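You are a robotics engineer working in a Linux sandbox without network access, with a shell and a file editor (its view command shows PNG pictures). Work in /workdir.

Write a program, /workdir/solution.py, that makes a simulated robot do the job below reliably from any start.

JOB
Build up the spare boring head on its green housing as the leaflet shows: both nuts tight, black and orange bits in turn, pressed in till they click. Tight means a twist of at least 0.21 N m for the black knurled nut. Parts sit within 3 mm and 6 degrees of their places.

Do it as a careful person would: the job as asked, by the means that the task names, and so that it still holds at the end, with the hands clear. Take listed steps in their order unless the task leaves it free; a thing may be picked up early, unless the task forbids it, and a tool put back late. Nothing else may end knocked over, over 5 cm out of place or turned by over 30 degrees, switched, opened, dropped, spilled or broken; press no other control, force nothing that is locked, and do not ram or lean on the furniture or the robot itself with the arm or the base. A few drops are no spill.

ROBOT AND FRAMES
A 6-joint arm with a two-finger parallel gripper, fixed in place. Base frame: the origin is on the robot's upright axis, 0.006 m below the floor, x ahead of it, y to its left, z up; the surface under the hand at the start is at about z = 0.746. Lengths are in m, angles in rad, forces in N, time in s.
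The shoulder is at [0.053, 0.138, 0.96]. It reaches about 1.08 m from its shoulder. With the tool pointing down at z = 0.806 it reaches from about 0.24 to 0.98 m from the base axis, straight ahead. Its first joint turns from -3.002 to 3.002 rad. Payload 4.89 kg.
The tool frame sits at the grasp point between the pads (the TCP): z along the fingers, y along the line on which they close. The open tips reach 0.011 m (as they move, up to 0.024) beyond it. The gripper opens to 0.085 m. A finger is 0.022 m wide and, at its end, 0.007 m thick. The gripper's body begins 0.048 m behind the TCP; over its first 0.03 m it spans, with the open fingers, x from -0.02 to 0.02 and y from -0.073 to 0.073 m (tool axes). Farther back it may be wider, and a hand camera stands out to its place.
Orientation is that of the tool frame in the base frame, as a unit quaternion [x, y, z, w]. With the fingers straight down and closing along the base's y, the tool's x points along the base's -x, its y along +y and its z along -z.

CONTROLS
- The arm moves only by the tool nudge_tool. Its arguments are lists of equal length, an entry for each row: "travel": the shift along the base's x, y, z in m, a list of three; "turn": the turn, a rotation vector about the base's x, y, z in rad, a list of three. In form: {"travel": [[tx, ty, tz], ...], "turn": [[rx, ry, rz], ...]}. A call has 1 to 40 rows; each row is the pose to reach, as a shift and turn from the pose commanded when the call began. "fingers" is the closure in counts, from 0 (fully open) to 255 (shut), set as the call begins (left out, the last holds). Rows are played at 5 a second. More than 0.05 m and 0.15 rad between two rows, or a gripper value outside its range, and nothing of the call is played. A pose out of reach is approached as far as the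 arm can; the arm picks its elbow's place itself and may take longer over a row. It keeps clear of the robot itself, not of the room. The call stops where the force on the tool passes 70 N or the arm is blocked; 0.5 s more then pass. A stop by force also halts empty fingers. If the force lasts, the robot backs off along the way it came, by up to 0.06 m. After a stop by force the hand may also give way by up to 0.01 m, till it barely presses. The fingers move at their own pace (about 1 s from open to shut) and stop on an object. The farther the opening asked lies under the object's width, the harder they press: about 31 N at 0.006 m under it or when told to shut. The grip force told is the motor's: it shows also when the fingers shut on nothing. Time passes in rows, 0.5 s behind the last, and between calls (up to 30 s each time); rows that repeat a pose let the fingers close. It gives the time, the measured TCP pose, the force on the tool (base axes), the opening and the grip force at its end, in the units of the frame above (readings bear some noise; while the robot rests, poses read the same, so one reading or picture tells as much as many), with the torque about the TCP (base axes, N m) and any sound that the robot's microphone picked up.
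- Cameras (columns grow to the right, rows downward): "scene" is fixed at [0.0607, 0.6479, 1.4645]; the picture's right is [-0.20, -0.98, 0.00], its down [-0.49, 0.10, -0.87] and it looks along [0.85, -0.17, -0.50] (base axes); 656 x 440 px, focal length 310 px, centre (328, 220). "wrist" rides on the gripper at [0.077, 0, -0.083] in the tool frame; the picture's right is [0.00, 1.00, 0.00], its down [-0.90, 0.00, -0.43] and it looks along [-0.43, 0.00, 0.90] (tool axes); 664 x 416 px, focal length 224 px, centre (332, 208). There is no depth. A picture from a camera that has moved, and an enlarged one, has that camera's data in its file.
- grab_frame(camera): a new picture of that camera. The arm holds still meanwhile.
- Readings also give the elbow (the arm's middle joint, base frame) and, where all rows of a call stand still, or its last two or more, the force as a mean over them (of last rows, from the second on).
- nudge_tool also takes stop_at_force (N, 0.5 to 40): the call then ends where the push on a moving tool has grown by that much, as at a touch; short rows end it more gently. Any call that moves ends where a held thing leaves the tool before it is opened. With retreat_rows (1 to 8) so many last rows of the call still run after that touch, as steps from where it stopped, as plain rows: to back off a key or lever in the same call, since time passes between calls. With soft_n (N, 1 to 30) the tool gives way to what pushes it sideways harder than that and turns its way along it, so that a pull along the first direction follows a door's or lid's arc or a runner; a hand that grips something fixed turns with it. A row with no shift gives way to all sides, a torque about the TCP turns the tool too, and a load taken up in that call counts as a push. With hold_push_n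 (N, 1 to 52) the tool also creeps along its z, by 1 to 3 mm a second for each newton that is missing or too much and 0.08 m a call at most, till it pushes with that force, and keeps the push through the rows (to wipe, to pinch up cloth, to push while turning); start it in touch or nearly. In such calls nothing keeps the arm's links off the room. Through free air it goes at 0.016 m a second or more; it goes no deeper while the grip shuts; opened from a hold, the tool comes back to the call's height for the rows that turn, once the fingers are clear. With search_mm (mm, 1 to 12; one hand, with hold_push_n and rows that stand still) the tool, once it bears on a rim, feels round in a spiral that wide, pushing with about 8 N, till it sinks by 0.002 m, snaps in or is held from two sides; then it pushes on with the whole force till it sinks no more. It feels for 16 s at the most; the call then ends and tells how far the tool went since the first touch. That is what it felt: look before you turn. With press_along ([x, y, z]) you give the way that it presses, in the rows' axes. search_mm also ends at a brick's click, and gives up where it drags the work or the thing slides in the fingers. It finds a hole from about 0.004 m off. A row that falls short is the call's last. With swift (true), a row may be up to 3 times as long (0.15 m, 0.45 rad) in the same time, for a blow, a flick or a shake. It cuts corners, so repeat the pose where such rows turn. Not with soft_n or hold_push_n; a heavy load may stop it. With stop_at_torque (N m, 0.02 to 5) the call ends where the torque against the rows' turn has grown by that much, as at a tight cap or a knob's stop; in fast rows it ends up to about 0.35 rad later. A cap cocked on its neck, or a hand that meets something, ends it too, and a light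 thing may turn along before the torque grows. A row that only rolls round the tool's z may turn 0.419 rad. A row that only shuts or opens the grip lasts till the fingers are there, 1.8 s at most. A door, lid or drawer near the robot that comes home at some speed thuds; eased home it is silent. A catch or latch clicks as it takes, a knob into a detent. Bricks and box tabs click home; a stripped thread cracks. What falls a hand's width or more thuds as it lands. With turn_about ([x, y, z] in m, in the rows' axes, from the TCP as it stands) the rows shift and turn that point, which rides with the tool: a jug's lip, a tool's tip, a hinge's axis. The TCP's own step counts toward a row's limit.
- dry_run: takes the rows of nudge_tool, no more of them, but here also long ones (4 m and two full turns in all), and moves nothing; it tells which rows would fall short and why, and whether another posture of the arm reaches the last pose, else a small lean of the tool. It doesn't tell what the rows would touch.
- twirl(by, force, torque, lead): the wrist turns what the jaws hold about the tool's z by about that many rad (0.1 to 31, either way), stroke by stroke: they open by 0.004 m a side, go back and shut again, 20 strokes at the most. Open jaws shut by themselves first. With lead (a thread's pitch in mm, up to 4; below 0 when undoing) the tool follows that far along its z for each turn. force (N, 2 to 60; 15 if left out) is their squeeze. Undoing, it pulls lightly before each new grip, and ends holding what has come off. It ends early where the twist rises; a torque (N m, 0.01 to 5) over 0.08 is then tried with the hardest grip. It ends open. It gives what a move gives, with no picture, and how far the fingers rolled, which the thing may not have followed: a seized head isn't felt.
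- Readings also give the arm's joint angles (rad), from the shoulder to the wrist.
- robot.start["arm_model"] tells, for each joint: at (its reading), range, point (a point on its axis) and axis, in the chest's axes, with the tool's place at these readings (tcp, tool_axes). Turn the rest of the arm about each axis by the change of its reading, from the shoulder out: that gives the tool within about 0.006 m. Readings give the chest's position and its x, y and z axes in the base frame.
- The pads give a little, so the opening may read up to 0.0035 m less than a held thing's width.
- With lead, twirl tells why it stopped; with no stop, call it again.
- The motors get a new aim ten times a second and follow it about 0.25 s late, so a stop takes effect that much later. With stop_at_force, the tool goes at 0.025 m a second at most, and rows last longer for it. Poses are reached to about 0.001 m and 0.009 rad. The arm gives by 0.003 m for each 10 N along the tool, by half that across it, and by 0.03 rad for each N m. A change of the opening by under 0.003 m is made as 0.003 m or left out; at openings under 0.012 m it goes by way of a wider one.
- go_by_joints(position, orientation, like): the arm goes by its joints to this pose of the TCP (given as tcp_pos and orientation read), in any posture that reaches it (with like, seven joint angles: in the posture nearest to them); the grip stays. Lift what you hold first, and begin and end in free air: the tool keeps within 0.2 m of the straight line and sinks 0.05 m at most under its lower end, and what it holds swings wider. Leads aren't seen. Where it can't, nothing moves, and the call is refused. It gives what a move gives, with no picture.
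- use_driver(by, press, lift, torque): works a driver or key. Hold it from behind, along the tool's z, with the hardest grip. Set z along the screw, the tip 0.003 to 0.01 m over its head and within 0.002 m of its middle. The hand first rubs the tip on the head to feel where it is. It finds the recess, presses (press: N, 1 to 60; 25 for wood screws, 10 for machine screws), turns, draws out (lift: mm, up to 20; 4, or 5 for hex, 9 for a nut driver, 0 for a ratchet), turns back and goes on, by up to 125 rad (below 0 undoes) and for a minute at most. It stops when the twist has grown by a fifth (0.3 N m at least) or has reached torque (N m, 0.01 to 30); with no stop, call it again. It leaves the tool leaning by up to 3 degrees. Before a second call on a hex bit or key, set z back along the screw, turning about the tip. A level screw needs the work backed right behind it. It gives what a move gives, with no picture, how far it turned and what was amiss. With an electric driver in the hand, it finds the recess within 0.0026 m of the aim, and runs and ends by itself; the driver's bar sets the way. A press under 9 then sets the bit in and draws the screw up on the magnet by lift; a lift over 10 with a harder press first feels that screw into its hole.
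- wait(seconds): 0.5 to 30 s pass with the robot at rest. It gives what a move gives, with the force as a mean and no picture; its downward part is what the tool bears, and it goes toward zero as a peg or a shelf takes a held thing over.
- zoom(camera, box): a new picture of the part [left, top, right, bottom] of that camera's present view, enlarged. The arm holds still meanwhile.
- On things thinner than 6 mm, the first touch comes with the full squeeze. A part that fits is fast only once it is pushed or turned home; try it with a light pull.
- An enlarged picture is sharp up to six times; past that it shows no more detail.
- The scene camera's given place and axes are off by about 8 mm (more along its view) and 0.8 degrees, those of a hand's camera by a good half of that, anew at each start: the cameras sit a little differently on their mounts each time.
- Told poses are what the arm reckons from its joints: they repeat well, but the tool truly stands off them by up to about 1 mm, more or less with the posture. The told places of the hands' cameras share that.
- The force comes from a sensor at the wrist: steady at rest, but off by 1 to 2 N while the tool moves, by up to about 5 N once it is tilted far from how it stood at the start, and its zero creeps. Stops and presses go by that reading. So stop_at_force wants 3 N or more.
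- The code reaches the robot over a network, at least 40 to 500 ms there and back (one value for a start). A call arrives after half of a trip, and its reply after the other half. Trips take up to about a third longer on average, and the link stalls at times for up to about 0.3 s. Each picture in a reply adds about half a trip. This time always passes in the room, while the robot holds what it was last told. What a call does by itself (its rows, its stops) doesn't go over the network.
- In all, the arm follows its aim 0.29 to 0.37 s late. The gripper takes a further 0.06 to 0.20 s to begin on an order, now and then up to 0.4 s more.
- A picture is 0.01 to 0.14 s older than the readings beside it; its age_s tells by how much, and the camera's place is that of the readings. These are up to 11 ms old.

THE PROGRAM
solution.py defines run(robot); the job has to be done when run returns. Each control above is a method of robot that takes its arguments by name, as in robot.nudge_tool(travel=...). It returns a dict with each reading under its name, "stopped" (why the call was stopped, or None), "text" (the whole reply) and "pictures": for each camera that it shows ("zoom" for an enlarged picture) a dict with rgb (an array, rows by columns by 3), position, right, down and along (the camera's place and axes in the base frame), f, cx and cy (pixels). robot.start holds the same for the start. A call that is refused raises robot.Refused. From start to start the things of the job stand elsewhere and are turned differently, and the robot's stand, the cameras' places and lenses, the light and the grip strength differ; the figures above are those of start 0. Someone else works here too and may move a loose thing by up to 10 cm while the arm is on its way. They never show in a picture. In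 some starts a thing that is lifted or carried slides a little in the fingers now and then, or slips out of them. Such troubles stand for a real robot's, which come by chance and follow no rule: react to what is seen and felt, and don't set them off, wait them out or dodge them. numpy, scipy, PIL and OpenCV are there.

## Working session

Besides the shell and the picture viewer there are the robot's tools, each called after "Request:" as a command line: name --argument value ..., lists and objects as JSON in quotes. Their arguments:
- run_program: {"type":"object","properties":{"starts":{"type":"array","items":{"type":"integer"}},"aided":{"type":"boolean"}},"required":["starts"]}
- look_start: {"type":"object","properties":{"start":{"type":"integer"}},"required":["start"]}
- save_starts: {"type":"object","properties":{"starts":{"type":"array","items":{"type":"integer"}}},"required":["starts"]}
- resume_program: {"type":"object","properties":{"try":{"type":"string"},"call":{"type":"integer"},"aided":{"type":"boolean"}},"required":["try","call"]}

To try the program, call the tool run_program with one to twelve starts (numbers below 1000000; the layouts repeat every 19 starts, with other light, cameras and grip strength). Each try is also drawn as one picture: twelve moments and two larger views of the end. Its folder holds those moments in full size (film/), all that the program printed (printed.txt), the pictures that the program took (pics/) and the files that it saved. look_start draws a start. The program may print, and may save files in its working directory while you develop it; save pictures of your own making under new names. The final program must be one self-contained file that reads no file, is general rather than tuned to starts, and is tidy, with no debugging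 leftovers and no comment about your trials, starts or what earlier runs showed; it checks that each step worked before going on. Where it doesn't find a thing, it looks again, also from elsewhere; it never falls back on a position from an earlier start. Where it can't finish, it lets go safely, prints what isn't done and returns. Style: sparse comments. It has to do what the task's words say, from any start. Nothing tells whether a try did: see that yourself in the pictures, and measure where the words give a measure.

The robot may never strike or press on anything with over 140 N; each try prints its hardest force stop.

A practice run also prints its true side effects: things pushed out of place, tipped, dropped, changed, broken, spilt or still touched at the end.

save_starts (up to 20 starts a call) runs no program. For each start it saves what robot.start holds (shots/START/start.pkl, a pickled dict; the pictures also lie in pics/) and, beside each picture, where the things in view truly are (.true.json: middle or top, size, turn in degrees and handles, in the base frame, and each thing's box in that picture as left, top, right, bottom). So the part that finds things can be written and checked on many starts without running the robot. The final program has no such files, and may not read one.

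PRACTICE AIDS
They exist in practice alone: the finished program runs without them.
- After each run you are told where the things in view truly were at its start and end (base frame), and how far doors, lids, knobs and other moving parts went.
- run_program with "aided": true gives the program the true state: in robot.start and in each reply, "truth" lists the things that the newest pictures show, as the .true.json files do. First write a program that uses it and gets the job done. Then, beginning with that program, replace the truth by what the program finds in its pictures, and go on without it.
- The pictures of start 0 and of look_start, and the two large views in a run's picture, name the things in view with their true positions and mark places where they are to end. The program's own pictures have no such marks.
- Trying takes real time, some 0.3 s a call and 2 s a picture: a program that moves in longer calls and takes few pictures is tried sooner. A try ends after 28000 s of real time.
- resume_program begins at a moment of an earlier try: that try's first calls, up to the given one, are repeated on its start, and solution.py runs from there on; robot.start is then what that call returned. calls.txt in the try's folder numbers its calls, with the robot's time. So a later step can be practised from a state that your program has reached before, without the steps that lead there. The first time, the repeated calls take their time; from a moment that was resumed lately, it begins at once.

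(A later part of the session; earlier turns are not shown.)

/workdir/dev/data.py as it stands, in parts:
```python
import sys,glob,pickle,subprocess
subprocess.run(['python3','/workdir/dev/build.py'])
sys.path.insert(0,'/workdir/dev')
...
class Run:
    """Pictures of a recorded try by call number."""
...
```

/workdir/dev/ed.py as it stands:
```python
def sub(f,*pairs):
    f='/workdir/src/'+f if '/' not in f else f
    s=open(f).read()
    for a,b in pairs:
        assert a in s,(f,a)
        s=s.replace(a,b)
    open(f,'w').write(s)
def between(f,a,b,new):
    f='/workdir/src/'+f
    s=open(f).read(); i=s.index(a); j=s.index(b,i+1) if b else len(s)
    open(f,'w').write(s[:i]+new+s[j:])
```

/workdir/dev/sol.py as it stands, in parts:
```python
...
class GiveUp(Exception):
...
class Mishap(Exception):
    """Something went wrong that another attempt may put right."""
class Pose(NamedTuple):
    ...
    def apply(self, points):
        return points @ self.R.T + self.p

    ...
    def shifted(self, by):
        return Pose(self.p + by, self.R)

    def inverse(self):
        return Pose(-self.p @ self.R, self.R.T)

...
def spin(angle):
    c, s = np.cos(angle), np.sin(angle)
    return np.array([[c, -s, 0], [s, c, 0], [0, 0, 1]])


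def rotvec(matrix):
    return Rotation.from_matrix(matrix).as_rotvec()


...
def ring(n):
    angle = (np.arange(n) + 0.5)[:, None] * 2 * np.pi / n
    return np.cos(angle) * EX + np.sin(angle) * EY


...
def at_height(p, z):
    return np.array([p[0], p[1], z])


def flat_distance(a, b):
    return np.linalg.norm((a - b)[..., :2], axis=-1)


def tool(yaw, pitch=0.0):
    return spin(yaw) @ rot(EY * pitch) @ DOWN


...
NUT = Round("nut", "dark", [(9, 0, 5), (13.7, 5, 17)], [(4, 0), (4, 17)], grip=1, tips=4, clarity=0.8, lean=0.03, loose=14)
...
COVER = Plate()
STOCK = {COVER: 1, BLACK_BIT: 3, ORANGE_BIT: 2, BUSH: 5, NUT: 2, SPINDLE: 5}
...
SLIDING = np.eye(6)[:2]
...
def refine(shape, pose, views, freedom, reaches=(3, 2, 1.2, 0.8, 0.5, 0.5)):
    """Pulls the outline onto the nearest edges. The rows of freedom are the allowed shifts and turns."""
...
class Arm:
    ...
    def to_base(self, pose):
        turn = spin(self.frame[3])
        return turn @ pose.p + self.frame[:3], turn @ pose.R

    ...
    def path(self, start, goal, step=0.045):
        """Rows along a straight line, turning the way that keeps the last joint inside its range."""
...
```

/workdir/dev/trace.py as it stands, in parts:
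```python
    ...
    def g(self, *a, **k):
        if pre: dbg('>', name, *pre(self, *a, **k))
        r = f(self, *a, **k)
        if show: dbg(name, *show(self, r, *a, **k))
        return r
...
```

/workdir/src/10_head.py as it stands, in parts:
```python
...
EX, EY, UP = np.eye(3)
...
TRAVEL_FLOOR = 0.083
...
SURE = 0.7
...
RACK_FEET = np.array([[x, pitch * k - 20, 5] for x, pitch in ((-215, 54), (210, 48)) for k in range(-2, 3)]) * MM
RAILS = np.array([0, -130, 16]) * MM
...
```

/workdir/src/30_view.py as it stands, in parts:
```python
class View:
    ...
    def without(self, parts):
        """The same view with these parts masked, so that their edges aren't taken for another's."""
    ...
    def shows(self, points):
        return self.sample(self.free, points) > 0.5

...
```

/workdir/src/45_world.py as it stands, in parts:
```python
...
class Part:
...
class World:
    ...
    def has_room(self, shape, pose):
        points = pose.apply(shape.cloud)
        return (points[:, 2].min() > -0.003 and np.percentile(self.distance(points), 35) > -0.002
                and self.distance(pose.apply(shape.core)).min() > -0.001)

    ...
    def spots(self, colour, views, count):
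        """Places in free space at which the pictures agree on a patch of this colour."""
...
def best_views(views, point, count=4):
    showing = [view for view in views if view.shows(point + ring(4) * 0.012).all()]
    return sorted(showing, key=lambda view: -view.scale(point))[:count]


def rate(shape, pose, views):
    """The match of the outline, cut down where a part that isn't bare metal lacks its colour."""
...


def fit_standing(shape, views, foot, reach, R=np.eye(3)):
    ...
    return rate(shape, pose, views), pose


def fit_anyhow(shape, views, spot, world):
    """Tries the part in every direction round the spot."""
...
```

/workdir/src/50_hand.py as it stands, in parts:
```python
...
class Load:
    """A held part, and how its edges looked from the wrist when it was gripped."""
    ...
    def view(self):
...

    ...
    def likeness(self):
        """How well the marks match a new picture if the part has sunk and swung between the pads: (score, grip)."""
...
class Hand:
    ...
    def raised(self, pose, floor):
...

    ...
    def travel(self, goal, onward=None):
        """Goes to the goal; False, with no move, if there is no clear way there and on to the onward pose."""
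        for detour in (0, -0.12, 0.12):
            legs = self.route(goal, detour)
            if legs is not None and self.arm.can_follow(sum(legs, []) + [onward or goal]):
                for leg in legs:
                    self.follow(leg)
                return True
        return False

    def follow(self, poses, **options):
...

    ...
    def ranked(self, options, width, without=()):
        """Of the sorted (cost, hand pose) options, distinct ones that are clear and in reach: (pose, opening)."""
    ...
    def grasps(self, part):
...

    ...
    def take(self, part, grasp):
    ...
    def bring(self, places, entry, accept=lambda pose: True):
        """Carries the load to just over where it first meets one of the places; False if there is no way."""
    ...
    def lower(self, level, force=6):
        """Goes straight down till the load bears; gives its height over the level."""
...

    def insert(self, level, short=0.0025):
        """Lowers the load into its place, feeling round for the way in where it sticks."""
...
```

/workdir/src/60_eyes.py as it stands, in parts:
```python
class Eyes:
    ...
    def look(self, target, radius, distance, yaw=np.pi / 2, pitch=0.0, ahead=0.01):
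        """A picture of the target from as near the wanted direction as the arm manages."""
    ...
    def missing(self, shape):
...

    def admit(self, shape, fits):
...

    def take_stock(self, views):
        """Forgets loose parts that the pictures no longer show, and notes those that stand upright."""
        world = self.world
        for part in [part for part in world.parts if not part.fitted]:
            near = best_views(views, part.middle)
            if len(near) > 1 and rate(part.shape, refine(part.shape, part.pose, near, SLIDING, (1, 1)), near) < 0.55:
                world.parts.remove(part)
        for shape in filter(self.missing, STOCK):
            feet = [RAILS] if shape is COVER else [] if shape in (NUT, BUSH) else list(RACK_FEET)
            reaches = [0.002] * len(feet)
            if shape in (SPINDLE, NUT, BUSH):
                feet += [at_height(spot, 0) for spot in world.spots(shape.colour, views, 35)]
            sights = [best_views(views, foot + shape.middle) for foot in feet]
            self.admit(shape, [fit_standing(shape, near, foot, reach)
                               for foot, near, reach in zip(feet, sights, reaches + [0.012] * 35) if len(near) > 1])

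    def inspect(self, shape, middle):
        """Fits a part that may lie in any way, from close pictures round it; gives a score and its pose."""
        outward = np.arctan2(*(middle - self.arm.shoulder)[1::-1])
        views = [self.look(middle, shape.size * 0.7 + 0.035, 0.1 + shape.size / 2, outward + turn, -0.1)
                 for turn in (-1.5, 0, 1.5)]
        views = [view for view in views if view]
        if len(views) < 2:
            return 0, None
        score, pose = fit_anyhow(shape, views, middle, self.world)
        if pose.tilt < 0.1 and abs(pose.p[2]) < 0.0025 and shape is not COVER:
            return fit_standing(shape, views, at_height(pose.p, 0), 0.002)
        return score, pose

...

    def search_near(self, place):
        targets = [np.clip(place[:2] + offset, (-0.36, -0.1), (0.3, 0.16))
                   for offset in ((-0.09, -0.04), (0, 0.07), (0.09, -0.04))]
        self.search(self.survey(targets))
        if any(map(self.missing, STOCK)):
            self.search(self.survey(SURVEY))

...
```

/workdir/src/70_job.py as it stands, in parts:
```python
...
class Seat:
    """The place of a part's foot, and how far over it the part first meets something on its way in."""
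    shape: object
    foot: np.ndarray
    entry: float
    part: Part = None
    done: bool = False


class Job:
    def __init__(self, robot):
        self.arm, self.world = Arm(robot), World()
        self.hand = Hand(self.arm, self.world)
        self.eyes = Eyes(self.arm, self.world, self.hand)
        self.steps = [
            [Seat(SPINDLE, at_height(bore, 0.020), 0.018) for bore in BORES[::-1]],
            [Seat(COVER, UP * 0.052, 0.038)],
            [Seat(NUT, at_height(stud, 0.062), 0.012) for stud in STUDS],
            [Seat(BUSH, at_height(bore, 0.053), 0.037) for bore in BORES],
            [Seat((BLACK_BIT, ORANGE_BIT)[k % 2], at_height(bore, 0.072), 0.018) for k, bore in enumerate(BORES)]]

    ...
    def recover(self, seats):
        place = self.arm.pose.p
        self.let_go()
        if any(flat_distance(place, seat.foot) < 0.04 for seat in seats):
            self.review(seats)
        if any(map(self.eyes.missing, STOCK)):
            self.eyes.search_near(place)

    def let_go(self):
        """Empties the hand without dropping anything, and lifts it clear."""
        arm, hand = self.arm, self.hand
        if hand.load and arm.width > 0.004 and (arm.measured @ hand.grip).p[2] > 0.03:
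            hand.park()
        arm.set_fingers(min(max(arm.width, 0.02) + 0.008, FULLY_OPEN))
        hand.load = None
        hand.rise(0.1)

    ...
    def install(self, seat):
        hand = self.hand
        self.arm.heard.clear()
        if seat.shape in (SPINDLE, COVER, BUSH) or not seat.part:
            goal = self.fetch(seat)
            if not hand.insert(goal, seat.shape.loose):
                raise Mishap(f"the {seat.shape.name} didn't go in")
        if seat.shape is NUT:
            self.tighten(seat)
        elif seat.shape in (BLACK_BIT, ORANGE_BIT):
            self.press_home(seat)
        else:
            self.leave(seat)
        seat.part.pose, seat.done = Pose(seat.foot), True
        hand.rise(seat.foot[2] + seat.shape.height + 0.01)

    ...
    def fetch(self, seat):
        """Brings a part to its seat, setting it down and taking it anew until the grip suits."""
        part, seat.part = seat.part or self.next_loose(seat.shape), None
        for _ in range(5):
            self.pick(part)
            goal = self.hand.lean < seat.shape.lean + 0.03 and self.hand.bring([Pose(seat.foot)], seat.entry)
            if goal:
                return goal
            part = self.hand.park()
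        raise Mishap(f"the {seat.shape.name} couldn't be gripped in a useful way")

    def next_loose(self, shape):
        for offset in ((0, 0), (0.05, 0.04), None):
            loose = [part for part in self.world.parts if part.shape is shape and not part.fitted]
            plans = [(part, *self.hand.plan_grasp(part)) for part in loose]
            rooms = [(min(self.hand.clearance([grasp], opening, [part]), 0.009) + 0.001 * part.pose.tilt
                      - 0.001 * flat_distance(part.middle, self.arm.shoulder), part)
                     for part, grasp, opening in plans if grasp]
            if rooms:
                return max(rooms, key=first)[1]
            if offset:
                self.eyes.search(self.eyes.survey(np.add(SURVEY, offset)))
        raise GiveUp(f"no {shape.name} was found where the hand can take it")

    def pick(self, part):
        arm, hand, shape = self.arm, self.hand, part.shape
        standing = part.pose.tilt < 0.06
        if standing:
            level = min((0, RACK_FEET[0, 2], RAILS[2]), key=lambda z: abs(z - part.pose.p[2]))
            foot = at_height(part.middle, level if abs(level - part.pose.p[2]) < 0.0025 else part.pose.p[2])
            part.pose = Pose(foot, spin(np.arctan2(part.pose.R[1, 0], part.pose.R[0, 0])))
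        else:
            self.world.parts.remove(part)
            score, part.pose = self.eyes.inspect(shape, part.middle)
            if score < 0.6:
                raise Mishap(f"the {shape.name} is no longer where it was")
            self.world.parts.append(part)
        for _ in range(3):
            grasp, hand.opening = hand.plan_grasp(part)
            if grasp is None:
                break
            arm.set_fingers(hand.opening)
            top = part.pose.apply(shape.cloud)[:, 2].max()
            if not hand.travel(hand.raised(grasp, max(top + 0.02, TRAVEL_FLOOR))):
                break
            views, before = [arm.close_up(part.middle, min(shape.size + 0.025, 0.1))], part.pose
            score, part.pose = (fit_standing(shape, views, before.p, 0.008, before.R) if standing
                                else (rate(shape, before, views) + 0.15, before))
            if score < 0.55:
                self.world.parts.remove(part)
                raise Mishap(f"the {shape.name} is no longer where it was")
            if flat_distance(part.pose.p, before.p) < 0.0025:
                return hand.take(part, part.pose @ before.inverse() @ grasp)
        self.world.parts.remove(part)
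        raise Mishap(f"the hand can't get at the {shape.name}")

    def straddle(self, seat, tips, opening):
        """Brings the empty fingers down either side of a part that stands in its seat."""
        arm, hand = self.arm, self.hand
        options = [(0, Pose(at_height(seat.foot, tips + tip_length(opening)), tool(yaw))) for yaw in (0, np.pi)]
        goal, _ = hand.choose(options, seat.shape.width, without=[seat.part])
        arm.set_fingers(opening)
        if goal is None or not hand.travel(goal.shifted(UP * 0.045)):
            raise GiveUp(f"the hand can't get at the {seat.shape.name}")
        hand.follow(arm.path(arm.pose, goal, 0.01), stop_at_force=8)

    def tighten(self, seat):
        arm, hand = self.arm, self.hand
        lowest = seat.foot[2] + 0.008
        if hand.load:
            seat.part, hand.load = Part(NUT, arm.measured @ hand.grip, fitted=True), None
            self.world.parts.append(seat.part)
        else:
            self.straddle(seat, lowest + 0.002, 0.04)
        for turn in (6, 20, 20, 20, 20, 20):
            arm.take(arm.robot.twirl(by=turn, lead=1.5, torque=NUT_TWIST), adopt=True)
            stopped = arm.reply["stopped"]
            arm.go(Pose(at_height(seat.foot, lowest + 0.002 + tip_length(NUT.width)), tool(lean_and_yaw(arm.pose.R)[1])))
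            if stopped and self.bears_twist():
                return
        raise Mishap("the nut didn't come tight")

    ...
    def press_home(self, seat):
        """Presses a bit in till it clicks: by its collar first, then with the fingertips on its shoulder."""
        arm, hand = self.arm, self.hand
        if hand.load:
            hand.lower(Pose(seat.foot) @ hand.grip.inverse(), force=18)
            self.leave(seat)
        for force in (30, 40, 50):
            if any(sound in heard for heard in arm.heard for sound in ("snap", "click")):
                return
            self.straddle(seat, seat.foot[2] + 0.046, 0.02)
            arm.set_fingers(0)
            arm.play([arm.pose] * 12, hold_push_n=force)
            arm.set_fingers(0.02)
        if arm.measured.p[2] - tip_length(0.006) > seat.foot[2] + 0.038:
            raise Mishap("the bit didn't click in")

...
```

```bash
cd /workdir && sed -i "s|^    f='/workdir/src/'+f$|    f='/workdir/src/'+f if '/' not in f else f|" dev/ed.py && python3 - <<'E'
import sys; sys.path.insert(0,'/workdir/dev')
from ed import *
between('src/60_eyes.py','    def take_stock(self, views):','    def search_near(self, place):','''    def unexplained(self, views):
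        return [view.without(self.world.parts) for view in views]

    def take_stock(self, views):
        """Forgets loose parts that the pictures no longer show, and notes those that stand upright."""
        world = self.world
        for part in [part for part in world.parts if not part.fitted]:
            near = best_views(views, part.middle)
            if len(near) > 1 and rate(part.shape, refine(part.shape, part.pose, near, SLIDING, (1, 1)), near) < 0.55:
                world.parts.remove(part)
        for shape in filter(self.missing, STOCK):
            feet = [RAILS] if shape is COVER else [] if shape in (NUT, BUSH) else list(RACK_FEET)
            reaches = [0.002] * len(feet)
            if shape in (SPINDLE, NUT, BUSH):
                feet += [at_height(spot, 0) for spot in world.spots(shape.colour, views, 35)]
            masked = self.unexplained(views)
            sights = [best_views(masked, foot + shape.middle) for foot in feet]
            self.admit(shape, [fit_standing(shape, near, foot, reach)
                               for foot, near, reach in zip(feet, sights, reaches + [0.012] * 35) if len(near) > 1])

    def inspect(self, shape, middle):
        """Fits a part that may lie in any way, from close pictures round it; gives a score and its pose."""
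        outward = np.arctan2(*(middle - self.arm.shoulder)[1::-1])
        views = [self.look(middle, shape.size * 0.7 + 0.035, 0.1 + shape.size / 2, outward + turn, -0.1)
                 for turn in (-1.5, 0, 1.5)]
        views = self.unexplained([view for view in views if view])
        if len(views) < 2:
            return 0, None
        score, pose = fit_anyhow(shape, views, middle, self.world)
        if pose.tilt < 0.1 and abs(pose.p[2]) < 0.0025 and shape is not COVER:
            return fit_standing(shape, views, at_height(pose.p, 0), 0.002)
        return score, pose

    def hunt(self, shape, views):
        """Looks for parts that have fallen over or lie on something."""
        masked = self.unexplained(views)
        sights = [(spot, best_views(masked, spot, 3)) for spot in self.world.spots(shape.colour, views, 10)]
        fits = [fit_anyhow(shape, near, spot, self.world) for spot, near in sights if len(near) > 1]
        for score, pose in sorted(fits, key=first, reverse=True)[:3]:
            if score > 0.45 and self.missing(shape) and self.world.has_room(shape, pose):
                self.admit(shape, [self.inspect(shape, pose.apply(shape.middle))])

    def search(self, views):
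        self.take_stock(views)
        for shape in filter(self.missing, STOCK):
            self.hunt(shape, views)

''')
sub('src/60_eyes.py',("""            views = [view for view in views if view]
            for seat in group:""","""            views = [view for view in views if view]
            if not views:
                raise GiveUp("the housing can't be seen")
            for seat in group:"""))
sub('src/45_world.py',("view.shows(point + ring(4) * 0.012).all()]","view.shows(point + ring(8) * 0.01).mean() > 0.6]"))
sub('src/70_job.py',
("(arm.measured @ hand.grip).p[2] > 0.03","hand.load.pose.p[2] > 0.03"),
("flat_distance(place, seat.foot) < 0.04","flat_distance(place, seat.foot) < 0.08"),
("""            goal = self.fetch(seat)
            if not hand.insert(goal, seat.shape.loose):""","""            self.fetch(seat)
            if not hand.insert(seat.foot[2], seat.shape.loose):"""),
("""            goal = self.hand.lean < seat.shape.lean + 0.03 and self.hand.bring([Pose(seat.foot)], seat.entry)
            if goal:
                return goal
""","""            place = Pose(seat.foot + UP * seat.short)
            if self.hand.load.lean < seat.shape.lean + 0.03 and self.hand.bring([place], seat.entry - seat.short):
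                return
"""),
('''    """The place of a part's foot, and how far over it the part first meets something on its way in."""''',
'''    """The place of a part's foot, how far over it the part first meets something, and where the fingers stop."""'''),
("    entry: float\n","    entry: float\n    short: float = 0.0\n"),
("at_height(bore, 0.053), 0.037)","at_height(bore, 0.053), 0.037, 0.007)"),
("at_height(stud, 0.062), 0.012)","at_height(stud, 0.062), 0.012, 0.007)"),
("Seat(COVER, UP * 0.052, 0.038)","Seat(COVER, UP * 0.052, 0.038, 0.002)"),
("""            plans = [(part, *self.hand.plan_grasp(part)) for part in loose]
""","""            plans = [(part, *plan) for part in loose for plan in islice(self.hand.grasps(part), 1)]
"""),
("for part, grasp, opening in plans if grasp]","for part, grasp, opening in plans]"),
("""        goal, _ = hand.choose(options, seat.shape.width, without=[seat.part])
        arm.set_fingers(opening)
        if goal is None or not hand.travel(goal.shifted(UP * 0.045)):
            raise GiveUp(f"the hand can't get at the {seat.shape.name}")
        hand.follow(arm.path(arm.pose, goal, 0.01), stop_at_force=8)
""","""        arm.set_fingers(opening)
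        for goal, _ in hand.ranked(options, seat.shape.width, without=[seat.part]):
            if hand.travel(goal.shifted(UP * 0.045)):
                return hand.follow(arm.path(arm.pose, goal, 0.01), stop_at_force=8)
        raise GiveUp(f"the hand can't get at the {seat.shape.name}")
"""),
("Part(NUT, arm.measured @ hand.grip, fitted=True)","Part(NUT, hand.load.pose, fitted=True)"),
("hand.lower(Pose(seat.foot) @ hand.grip.inverse(), force=18)","hand.lower(seat.foot[2], force=18)"))
between('src/70_job.py','    def pick(self, part):','    def straddle(','''    def pick(self, part):
        arm, hand, shape = self.arm, self.hand, part.shape
        standing = part.pose.tilt < 0.003 / shape.size
        if standing:
            level = min((0, RACK_FEET[0, 2], RAILS[2]), key=lambda z: abs(z - part.pose.p[2]))
            foot = at_height(part.middle, level if abs(level - part.pose.p[2]) < 0.0025 else part.pose.p[2])
            part.pose = Pose(foot, spin(np.arctan2(part.pose.R[1, 0], part.pose.R[0, 0])))
        elif part.guessed:
            self.world.parts.remove(part)
            score, part.pose = self.eyes.inspect(shape, part.middle)
            if score < SURE:
                raise Mishap(f"the {shape.name} is no longer where it was")
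            self.world.parts.append(part)
        for _ in range(3):
            grasp, before = self.approach(part), part.pose
            views = [arm.close_up(part.middle, min(shape.size + 0.025, 0.1))]
            score, part.pose = (fit_standing(shape, views, before.p, 0.008, before.R) if standing
                                else (rate(shape, refine(shape, before, views, SLIDING, (1, 1)), views), before))
            if score < 0.6:
                break
            if flat_distance(part.pose.p, before.p) < 0.0025:
                return hand.take(part, part.pose @ before.inverse() @ grasp)
        self.world.parts.remove(part)
        raise Mishap(f"the {shape.name} is no longer where it was")

    def approach(self, part):
        """Brings the open fingers over the part; gives the grasp that lies below them."""
        floor = max(part.pose.apply(part.shape.cloud)[:, 2].max() + 0.02, TRAVEL_FLOOR)
        for grasp, self.hand.opening in islice(self.hand.grasps(part), 20):
            self.arm.set_fingers(self.hand.opening)
            if self.hand.travel(self.hand.raised(grasp, floor), grasp):
                return grasp
        self.world.parts.remove(part)
        raise Mishap(f"the hand can't get at the {part.shape.name}")

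''')
sub('50_hand.py',("self.arm.can_follow(sum(legs, []) + [onward or goal])","self.arm.can_follow(sum(legs, []) + self.arm.path(goal, onward or goal))"))
E
python3 dev/build.py dev/rec.py dev/trace.py
cat >> dev/data.py <<'E'
class FakeArm(Arm):
    """An arm that only pretends, for planning tests."""
    def __init__(s,frame):
        s.frame=frame; s.mount=np.zeros(6); s.heard=[]; s.reply={'chest position':np.array([0,0,.96]),'width':.03}; s.aim=s.to_base(Pose(np.array([0,-.05,.2]),tool(1.57)))
    measured=property(lambda s:s.pose)
    def can_follow(s,poses): return True
    def play(s,poses,**o): s.aim=s.to_base(poses[-1]); return True
    def set_fingers(s,w): s.reply['width']=w
E
cat > dev/t15.py <<'E'
import sys; sys.path.insert(0,'/workdir/dev')
from data import *
import time
for s in (2,9,5):
    r=Run('runs/011_start%d'%s)
    class A:
        measured=property(lambda s:r.hand(s.n))
        def close_up(s,*a): return r.view(s.n)
    a=A(); line=''
    for n,tag,k in r.notes:
        if tag!='load' or n>1200 or s==5 and n>400: continue
        a.n=n
        if not k['search']: L=Load(a,Part(SPINDLE,Pose(*k['hand'])@Pose(*k['grip']))); print(line); line='%d:%d lean %.0f marks %d'%(s,n,np.degrees(L.lean),len(L.marks)); continue
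        t=time.time(); (st,_),(mv,g)=L.likeness(); line+=' | %d %.2f %.2f'%(n,st,mv)
        if mv>max(st+.06,.2):
            line+=' SLID %s %.1f'%(((g.p-L.grip.p)*1000).round(1),np.degrees(rotvec(g.R@L.grip.R.T)[1])); L.grip=g
    print(line,time.time()-t)
E
python3 dev/t15.py
```

```text
2:88 lean 0 marks 948 | 95 0.63 0.63 | 99 0.67 0.67 | 106 0.50 0.50 | 113 0.61 0.63
2:129 lean 0 marks 773
2:183 lean 98 marks 772 | 190 0.68 0.68 | 194 0.66 0.66
2:224 lean 75 marks 968 | 231 0.63 0.65
2:261 lean 82 marks 837 | 268 0.77 0.77 | 272 0.75 0.76
2:302 lean 75 marks 914
2:345 lean 0 marks 962 | 352 0.69 0.69 | 359 0.02 0.44 SLID [ 2.9 -0.   6.2] 2.1 | 363 0.47 0.47 | 367 0.49 0.49 | 374 0.24 0.41 SLID [2.3 0.  3.2] 2.1 | 378 0.40 0.40
2:414 lean 0 marks 924 | 421 0.70 0.70 | 428 0.63 0.63 | 435 0.54 0.54 | 439 0.48 0.48
2:468 lean 30 marks 906 | 475 0.60 0.60 | 483 0.43 0.43 | 490 0.34 0.36 | 494 0.38 0.39 | 516 0.34 0.56 SLID [ 1.1 -0.  -3.9] 3.1 | 520 0.53 0.53
2:610 lean 22 marks 993 | 617 0.56 0.56 | 625 0.46 0.46 | 632 0.58 0.58 | 639 0.50 0.50
2:659 lean 37 marks 915 | 667 0.51 0.53 | 671 0.52 0.53
2:700 lean 97 marks 909 | 707 0.79 0.80
2:745 lean 75 marks 924 | 753 0.55 0.59 | 757 0.52 0.59 SLID [-1.2 -0.5  2.4] 0.0
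2:789 lean 75 marks 815 | 796 0.70 0.69 | 800 0.74 0.73
2:830 lean 75 marks 975 | 837 0.76 0.76
2:867 lean 83 marks 981 | 874 0.76 0.77 | 878 0.73 0.76
2:913 lean 75 marks 807 | 920 0.74 0.74
2:950 lean 75 marks 801 | 957 0.69 0.69
2:987 lean 75 marks 811 | 994 0.75 0.76
2:1024 lean 75 marks 880 | 1031 0.40 0.56 SLID [ 0.5 -0.   1.7] 0.0 | 1035 0.53 0.53
2:1066 lean 75 marks 820 | 1073 0.76 0.75 | 1080 0.65 0.65
2:1116 lean 37 marks 894 | 1123 0.64 0.63 | 1130 0.49 0.61 SLID [ 0.5  0.1 -0.2] 1.0 | 1134 0.61 0.62 0.18175768852233887

9:100 lean 0 marks 716 | 107 0.71 0.71 | 111 0.71 0.71
9:136 lean 0 marks 690 | 143 0.62 0.62
9:165 lean 0 marks 746 | 172 0.72 0.72 | 176 0.70 0.70 | 180 0.65 0.65
9:209 lean 0 marks 844 | 216 0.49 0.49
9:262 lean 75 marks 824 | 269 0.70 0.70
9:300 lean 75 marks 888 | 307 0.67 0.69
9:341 lean 83 marks 752
9:586 lean 90 marks 987 0.2884085178375244

5:88 lean 0 marks 857 | 95 0.65 0.65 | 99 0.67 0.67
5:125 lean 0 marks 814 | 132 0.58 0.58 | 139 0.46 0.46 | 143 0.49 0.51
5:169 lean 1 marks 897 | 176 0.56 0.58 | 180 0.59 0.60 | 184 0.51 0.52 | 188 0.48 0.48
5:254 lean 0 marks 896 | 261 0.58 0.58 | 268 0.55 0.55 | 272 0.52 0.52
5:298 lean 0 marks 802 | 305 0.62 0.65 | 312 0.57 0.57 | 319 0.51 0.51 | 326 0.40 0.41 | 333 0.47 0.47 | 337 0.51 0.51 0.1650073528289795
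```

```bash
cd /workdir; ls; ls src dev; wc -l src/*.py; cat src/10_head.py src/20_geom.py src/25_shapes.py
```

```text
a.png
b.png
dev
mont.py
pics
runs
shots
solution.py
src
start0
truth.py
dev:
ba0.npz
ba0.py
base0.py
body.npy
body.pkl
build.py
data.py
ed.py
exp1.py
exp2.py
exp3.py
geo1.py
geo2.py
geo3.py
geo4.py
geo5.py
rec.py
replay.py
sol.py
t1.py
t10.py
t11.py
t12.py
t13.py
t14.py
t15.py
t2.py
t3.py
t4.py
t5.py
t6.py
t7.py
t8.py
t9.py
t_fix.py
trace.py
vis0.py

src:
10_head.py
20_geom.py
25_shapes.py
30_view.py
35_fit.py
40_arm.py
45_world.py
50_hand.py
60_eyes.py
70_job.py
   57 src/10_head.py
   93 src/20_geom.py
  131 src/25_shapes.py
  184 src/30_view.py
   69 src/35_fit.py
  139 src/40_arm.py
  125 src/45_world.py
  327 src/50_hand.py
  145 src/60_eyes.py
  226 src/70_job.py
 1496 total
"""Builds up the spare boring head: spindles, cover, nuts, bushes, bits.

All work is done in the bench frame: its origin lies on the bench under the middle bore,
x runs along the bores toward the bit rack, y points to the leaflet and z up.
"""
from collections import Counter
from copy import copy
from dataclasses import dataclass
from functools import cached_property, lru_cache
from heapq import heappop, heappush
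from itertools import islice, product
from typing import NamedTuple

import cv2
import numpy as np
from scipy import ndimage
from scipy.optimize import least_squares
from scipy.spatial.transform import Rotation

MM = 0.001
EX, EY, UP = np.eye(3)
DOWN = np.diag([-1.0, 1.0, -1.0])
ROUGH_BENCH_Z = 0.743
FULLY_OPEN = 0.0852
WRIST_LENGTH = 0.242
WRIST_RADIUS = 0.06
# How far the upper arm may lean back at each pan before it meets the robot's own stand
LEAN_BACK = (0.45, 0.55, 0.7, 0.85, 1.2, 1.65, 2.0), (0.8, 0.4, 0.28, 0.25, 0.24, 0.12, 0)
TRAVEL_FLOOR = 0.083
MOST_SLANT = 1.06
SURE = 0.7
NUT_TWIST = 0.3

# The fixture
BORES = np.array([[32 * k, 0, 38] for k in range(-2, 3)]) * MM
STUDS = np.array([[-112, 0, 52], [112, 0, 52]]) * MM
BORE_RADIUS = 5.22 * MM
RACK_FEET = np.array([[x, pitch * k - 20, 5] for x, pitch in ((-215, 54), (210, 48)) for k in range(-2, 3)]) * MM
RAILS = np.array([0, -130, 16]) * MM
BLOCKS = np.array([
    [(-150, -40, -9), (150, 40, 8)], [(-130, -26, -9), (130, 26, 38)],
    [(-130, -26, 0), (130, -18, 52)], [(-130, 18, 0), (130, 26, 52)],
    [(-130, -26, 0), (-83, 26, 52)], [(83, -26, 0), (130, 26, 52)],
    *[[(x - 3.5, -3.5, 0), (x + 3.5, 3.5, 74)] for x in (-112, 112)],
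    *[[(x - 6, y - 6, 0), (x + 6, y + 6, 13)] for x in (-140, 140) for y in (-31, 31)],
    *[[(x - 7, -166, -9), (x + 7, -94, 16)] for x in (-92, 92)],
    [(-237, -162, -9), (-193, 122, 23)], [(196, -138, -9), (224, 98, 23)],
    [(-1000, -180, -9), (-585, 150, 70)]]) * MM
WORK_AREA = np.array([(-0.56, -0.225, 0), (0.378, 0.36, 0.1)])

SURVEY = [(0, 0.12), (0.15, 0.12), (0.29, 0.12), (0.29, -0.1), (0.15, -0.08), (0, -0.1),
          (-0.17, -0.08), (-0.34, -0.1), (-0.34, 0.12), (-0.17, 0.12)]
# Target along the bores, yaw in degrees, pitch, distance, and the target's offset toward the camera
CALIBRATION_LOOKS = [(0, 90, 0, 0.16, 0.01), (0, 90, 0.6, 0.12, 0.01), (0, 45, -0.15, 0.12, 0.01),
                     (-0.015, 0, 0, 0.09, -0.05), (0, 0, 0, 0.1, 0.06), (0, 135, -0.15, 0.12, 0.01),
                     (0.015, 180, 0, 0.09, -0.05), (0, 180, 0, 0.1, 0.06)]


class GiveUp(Exception):
    pass


class Mishap(Exception):
    """Something went wrong that another attempt may put right."""


class Pose(NamedTuple):
    p: np.ndarray
    R: np.ndarray = np.eye(3)

    def apply(self, points):
        return points @ self.R.T + self.p

    def local(self, points):
        return (points - self.p) @ self.R

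    def shifted(self, by):
        return Pose(self.p + by, self.R)

    def inverse(self):
        return Pose(-self.p @ self.R, self.R.T)

    def __matmul__(self, other):
        return Pose(self.apply(other.p), self.R @ other.R)

    @property
    def tilt(self):
        return np.arccos(np.clip(self.R[2, 2], -1, 1))


def wrap(angle):
    return (angle + np.pi) % (2 * np.pi) - np.pi


def unit(v):
    return v / np.maximum(np.linalg.norm(v, axis=-1, keepdims=True), 1e-12)


def rot(vector):
    return Rotation.from_rotvec(vector).as_matrix()


def spin(angle):
    c, s = np.cos(angle), np.sin(angle)
    return np.array([[c, -s, 0], [s, c, 0], [0, 0, 1]])


def rotvec(matrix):
    return Rotation.from_matrix(matrix).as_rotvec()


def swing(a, b):
    """The shortest turn that takes direction a to direction b, as a rotation vector."""
    normal = np.cross(a, b)
    return unit(normal) * np.arctan2(np.linalg.norm(normal), a @ b)


def pointing(axis):
    return rot(swing(UP, unit(axis + 1e-9)))


@lru_cache(maxsize=None)
def ring(n):
    angle = (np.arange(n) + 0.5)[:, None] * 2 * np.pi / n
    return np.cos(angle) * EX + np.sin(angle) * EY


def span(half, step):
    return np.arange(-round(half / step), round(half / step) + 1) * step


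def grid(xs, ys, zs=(0.0,)):
    return np.stack(np.meshgrid(xs, ys, zs, indexing="ij"), -1)


def at_height(p, z):
    return np.array([p[0], p[1], z])


def flat_distance(a, b):
    return np.linalg.norm((a - b)[..., :2], axis=-1)


def tool(yaw, pitch=0.0):
    return spin(yaw) @ rot(EY * pitch) @ DOWN


def first(items):
    return items[0]


def box_distance(points, low, high):
    outside = np.maximum(low - points, points - high)
    return np.linalg.norm(np.maximum(outside, 0), axis=-1) + np.minimum(outside.max(-1), 0)


class Round:
    """A turned part, foot at z = 0: a stack of cylinders (radius, bottom, top), and rims on its end faces."""

    def __init__(self, name, colour, stack, rims, grip, tips, clarity, lean, loose=2.5, rest=np.pi / 2):
        self.name, self.colour, self.clarity, self.lean, self.loose = name, colour, clarity, lean, loose * MM
        self.stack, self.rims = np.array(stack) * MM, np.array(rims).reshape(-1, 2) * MM
        self.grip, self.tips = self.stack[grip], tips * MM
        self.rests = np.array([0, rest, np.pi])
        self.width, self.height = 2 * self.grip[0], self.stack[-1, 2]
        self.middle = UP * (self.height / 2 + self.stack[self.stack[:, 0].argmax(), 1:].mean()) / 2
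        self.size = np.hypot(self.stack[:, 0].max(), self.height / 2)
        self.cloud = np.concatenate([ring(12) * r + UP * z for r, low, high in self.stack
                                     for z in np.linspace(low, high, 2 + int((high - low) / 0.012))])
        self.core = np.linspace(0.3, 0.9, 12)[:, None] * self.height * UP
        self.patches = [ring(16) * (r + 0.003) + np.array([[low * UP], [high * UP]]) for r, low, high in self.stack]
        steps = 11 if self.size > 0.03 else 8
        self.attitudes = [pointing(np.cos(tilt) * UP + np.sin(tilt) * spoke) for tilt in np.linspace(0, np.pi, steps + 1)
                          for spoke in ring(1 + int(2 * steps * np.sin(tilt)))]

    def distance(self, points):
        flat = np.stack([np.hypot(points[..., 0], points[..., 1]), points[..., 2]], -1)
        return np.min([box_distance(flat, (-r, low), (r, high)) for r, low, high in self.stack], 0)

    def outline(self, eye):
        """Points on the edges that are seen from the eye, and the edges' directions."""
        points, tangents = [], []
        toward = unit(at_height(eye, 0) + 1e-9)

        def add_circle(radius, z, face_seen):
            spokes = ring(8 + 4 * int(radius / 0.002))
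            spokes = spokes if face_seen else spokes[spokes @ eye > radius]
            points.append(spokes * radius + UP * z)
            tangents.append(spokes[:, [1, 0, 2]] * (-1, 1, 0))

        for r, low, high in self.stack:
            add_circle(r, high, eye[2] > high)
            if high - low < 0.002:  # a chamfer
                continue
            add_circle(r, low, eye[2] < low)
            cosine = r / max(toward @ eye, 1e-6)
            if cosine < 0.7:
                levels = np.linspace(low, high, 3 + int((high - low) * (toward @ unit(eye)) / 0.002))[1:-1, None]
                for side in (1, -1):
                    spoke = cosine * toward + side * np.sqrt(1 - cosine ** 2) * toward[[1, 0, 2]] * (-1, 1, 0)
                    points.append(r * spoke + UP * levels)
                    tangents.append(UP * np.ones_like(levels))
        outer = sum(map(len, points))
        for r, z in self.rims:
            if (eye[2] > z) == (z > 0):
                add_circle(r, z, True)
        points, tangents = np.concatenate(points), np.concatenate(tangents)
        rays = points[:, None] + unit(eye - points)[:, None] * np.geomspace(0.0007, 0.05, 9)[:, None]
        radial, z = np.hypot(rays[..., 0], rays[..., 1]), rays[..., 2]
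        hidden = np.any([(radial < r - 1e-4) & (z > low) & (z < high) for r, low, high in self.stack], (0, 2))
        hidden[outer:] = False
        return points[~hidden], tangents[~hidden]

    def skin(self, eye):
        """Points that show the part's own colour."""
        r, low, high = self.stack[self.stack[:, 0].argmax()]
        return ring(12) * 0.78 * r + UP * np.interp(unit(eye)[2], (-0.7, 0.7), (low, high))


class Plate:
    """The cover, underside at z = 0."""
    name, colour, clarity, lean, loose = "cover", "holed", 0.9, 0.3, 0.0025
    width, height, size = 0.052, 0.010, 0.133
    grip = np.array([0.026, 0, 0.01])
    middle, corner = UP * 0.005, np.array([0.130, 0.026, 0.010])
    holes = np.array([[x, 0, 10] for x in (-64, -32, 0, 32, 64, -112, 112)]) * MM
    radii = np.array([12.35] * 5 + [4.55] * 2) * MM
    cloud = grid(span(0.13, 0.01), span(0.026, 0.013), (0, 0.01)).reshape(-1, 3)
    core = grid(span(0.1, 0.02), (-0.02, 0.02), [0.005]).reshape(-1, 3)
    patches = [hole + ring(16) * (r + 0.002) for hole, r in zip(holes, radii)]
    attitudes = [spin(yaw) @ rot(EY * pitch) for yaw in np.arange(0, np.pi, 0.1) for pitch in (0, -0.25, 0.25)]

    def distance(self, points):
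        return box_distance(points, self.corner * (-1, -1, 0), self.corner)

    def outline(self, eye):
        spokes = ring(24)
        sides = grid(span(0.125, 0.005), (-0.026, 0.026), [0.01]).reshape(-1, 3)
        ends = grid((-0.13, 0.13), span(0.024, 0.004), [0.01]).reshape(-1, 3)
        points = [sides, ends] + [hole + spokes * r for hole, r in zip(self.holes, self.radii)]
        tangents = [EX + 0 * sides, EY + 0 * ends] + [np.cross(UP, spokes)] * len(self.holes)
        return np.concatenate(points), np.concatenate(tangents)


BIT_STACK = [(5, 0, 18), (8, 18, 34), (3.25, 34, 73)]
SPINDLE = Round("spindle", "dark", [(5, 0, 18), (15.3, 18, 30), (8, 30, 68.6), (6.8, 68.6, 70)], [(6, 70), (5.2, 68.7)], grip=2, tips=45, clarity=0.48, lean=0.95, rest=1.75)
NUT = Round("nut", "dark", [(9, 0, 5), (13.7, 5, 17)], [(4, 0), (4, 17)], grip=1, tips=4, clarity=0.8, lean=0.03, loose=14)
BUSH = Round("bush", "bronze", [(12, 0, 9), (15, 9, 18)], [(8.25, 0), (8.25, 18)], grip=1, tips=7, clarity=0.9, lean=0.03, loose=5)
BLACK_BIT = Round("black bit", "dark", BIT_STACK, [], grip=1, tips=21, clarity=0.65, lean=0.3, loose=9)
ORANGE_BIT = Round("orange bit", "orange", BIT_STACK, [], grip=1, tips=21, clarity=0.65, lean=0.3, loose=9)
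COVER = Plate()
STOCK = {COVER: 1, BLACK_BIT: 3, ORANGE_BIT: 2, BUSH: 5, NUT: 2, SPINDLE: 5}


def tip_length(width):
    return 0.0244 - 0.93 * (0.05715 - np.sqrt(0.05715 ** 2 - (width / 2 - 0.005) ** 2))


def finger_sections(width):
    """Cross-sections of a finger in the tool frame: z, inner y, outer y, half width."""
    tip, inner = tip_length(width) / MM, width / 2 / MM
    return np.array([(tip, inner, inner + 7, 11), (tip - 6, inner, inner + 7, 11), (tip - 8, inner, inner + 11, 11),
                     (tip - 20, inner, inner + 14, 11), (tip - 40, inner, inner + 28, 14),
                     (-50, inner, 62 + inner / 4, 20)]) * MM


@lru_cache(maxsize=None)
def hand_cloud(opening_mm):
    """Points on the surface of the fingers, the gripper's body and the camera."""
    sections = finger_sections(opening_mm * MM)
    points = []
    for z in sections[0, 0] - np.array([0, 3, 6, 8, 12, 16, 20, 25, 30, 35, 40, 47, 54, 61, 68]) * MM:
        inner, outer, half = (np.interp(-z, -sections[:, 0], sections[:, k]) for k in (1, 2, 3))
        section = grid(np.linspace(-half, half, 4), np.linspace(inner, outer, 2 + int((outer - inner) / 0.01)), [z])
        points += [section, section * (1, -1, 1)]
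    points.append(grid(span(0.02, 0.01), span(0.073, 0.0122), (-0.05, -0.07, -0.088)))
    points.append(grid(np.linspace(0.04, 0.098, 6), span(0.018, 0.009), (-0.074, -0.094, -0.114)))
    points.append(grid((-0.057, -0.045), span(0.024, 0.012), (-0.078, -0.1, -0.12)))
    points += [ring(20) * 0.041 - UP * back for back in np.arange(0.085, 0.21, 0.02)]
    return np.concatenate([p.reshape(-1, 3) for p in points])
```

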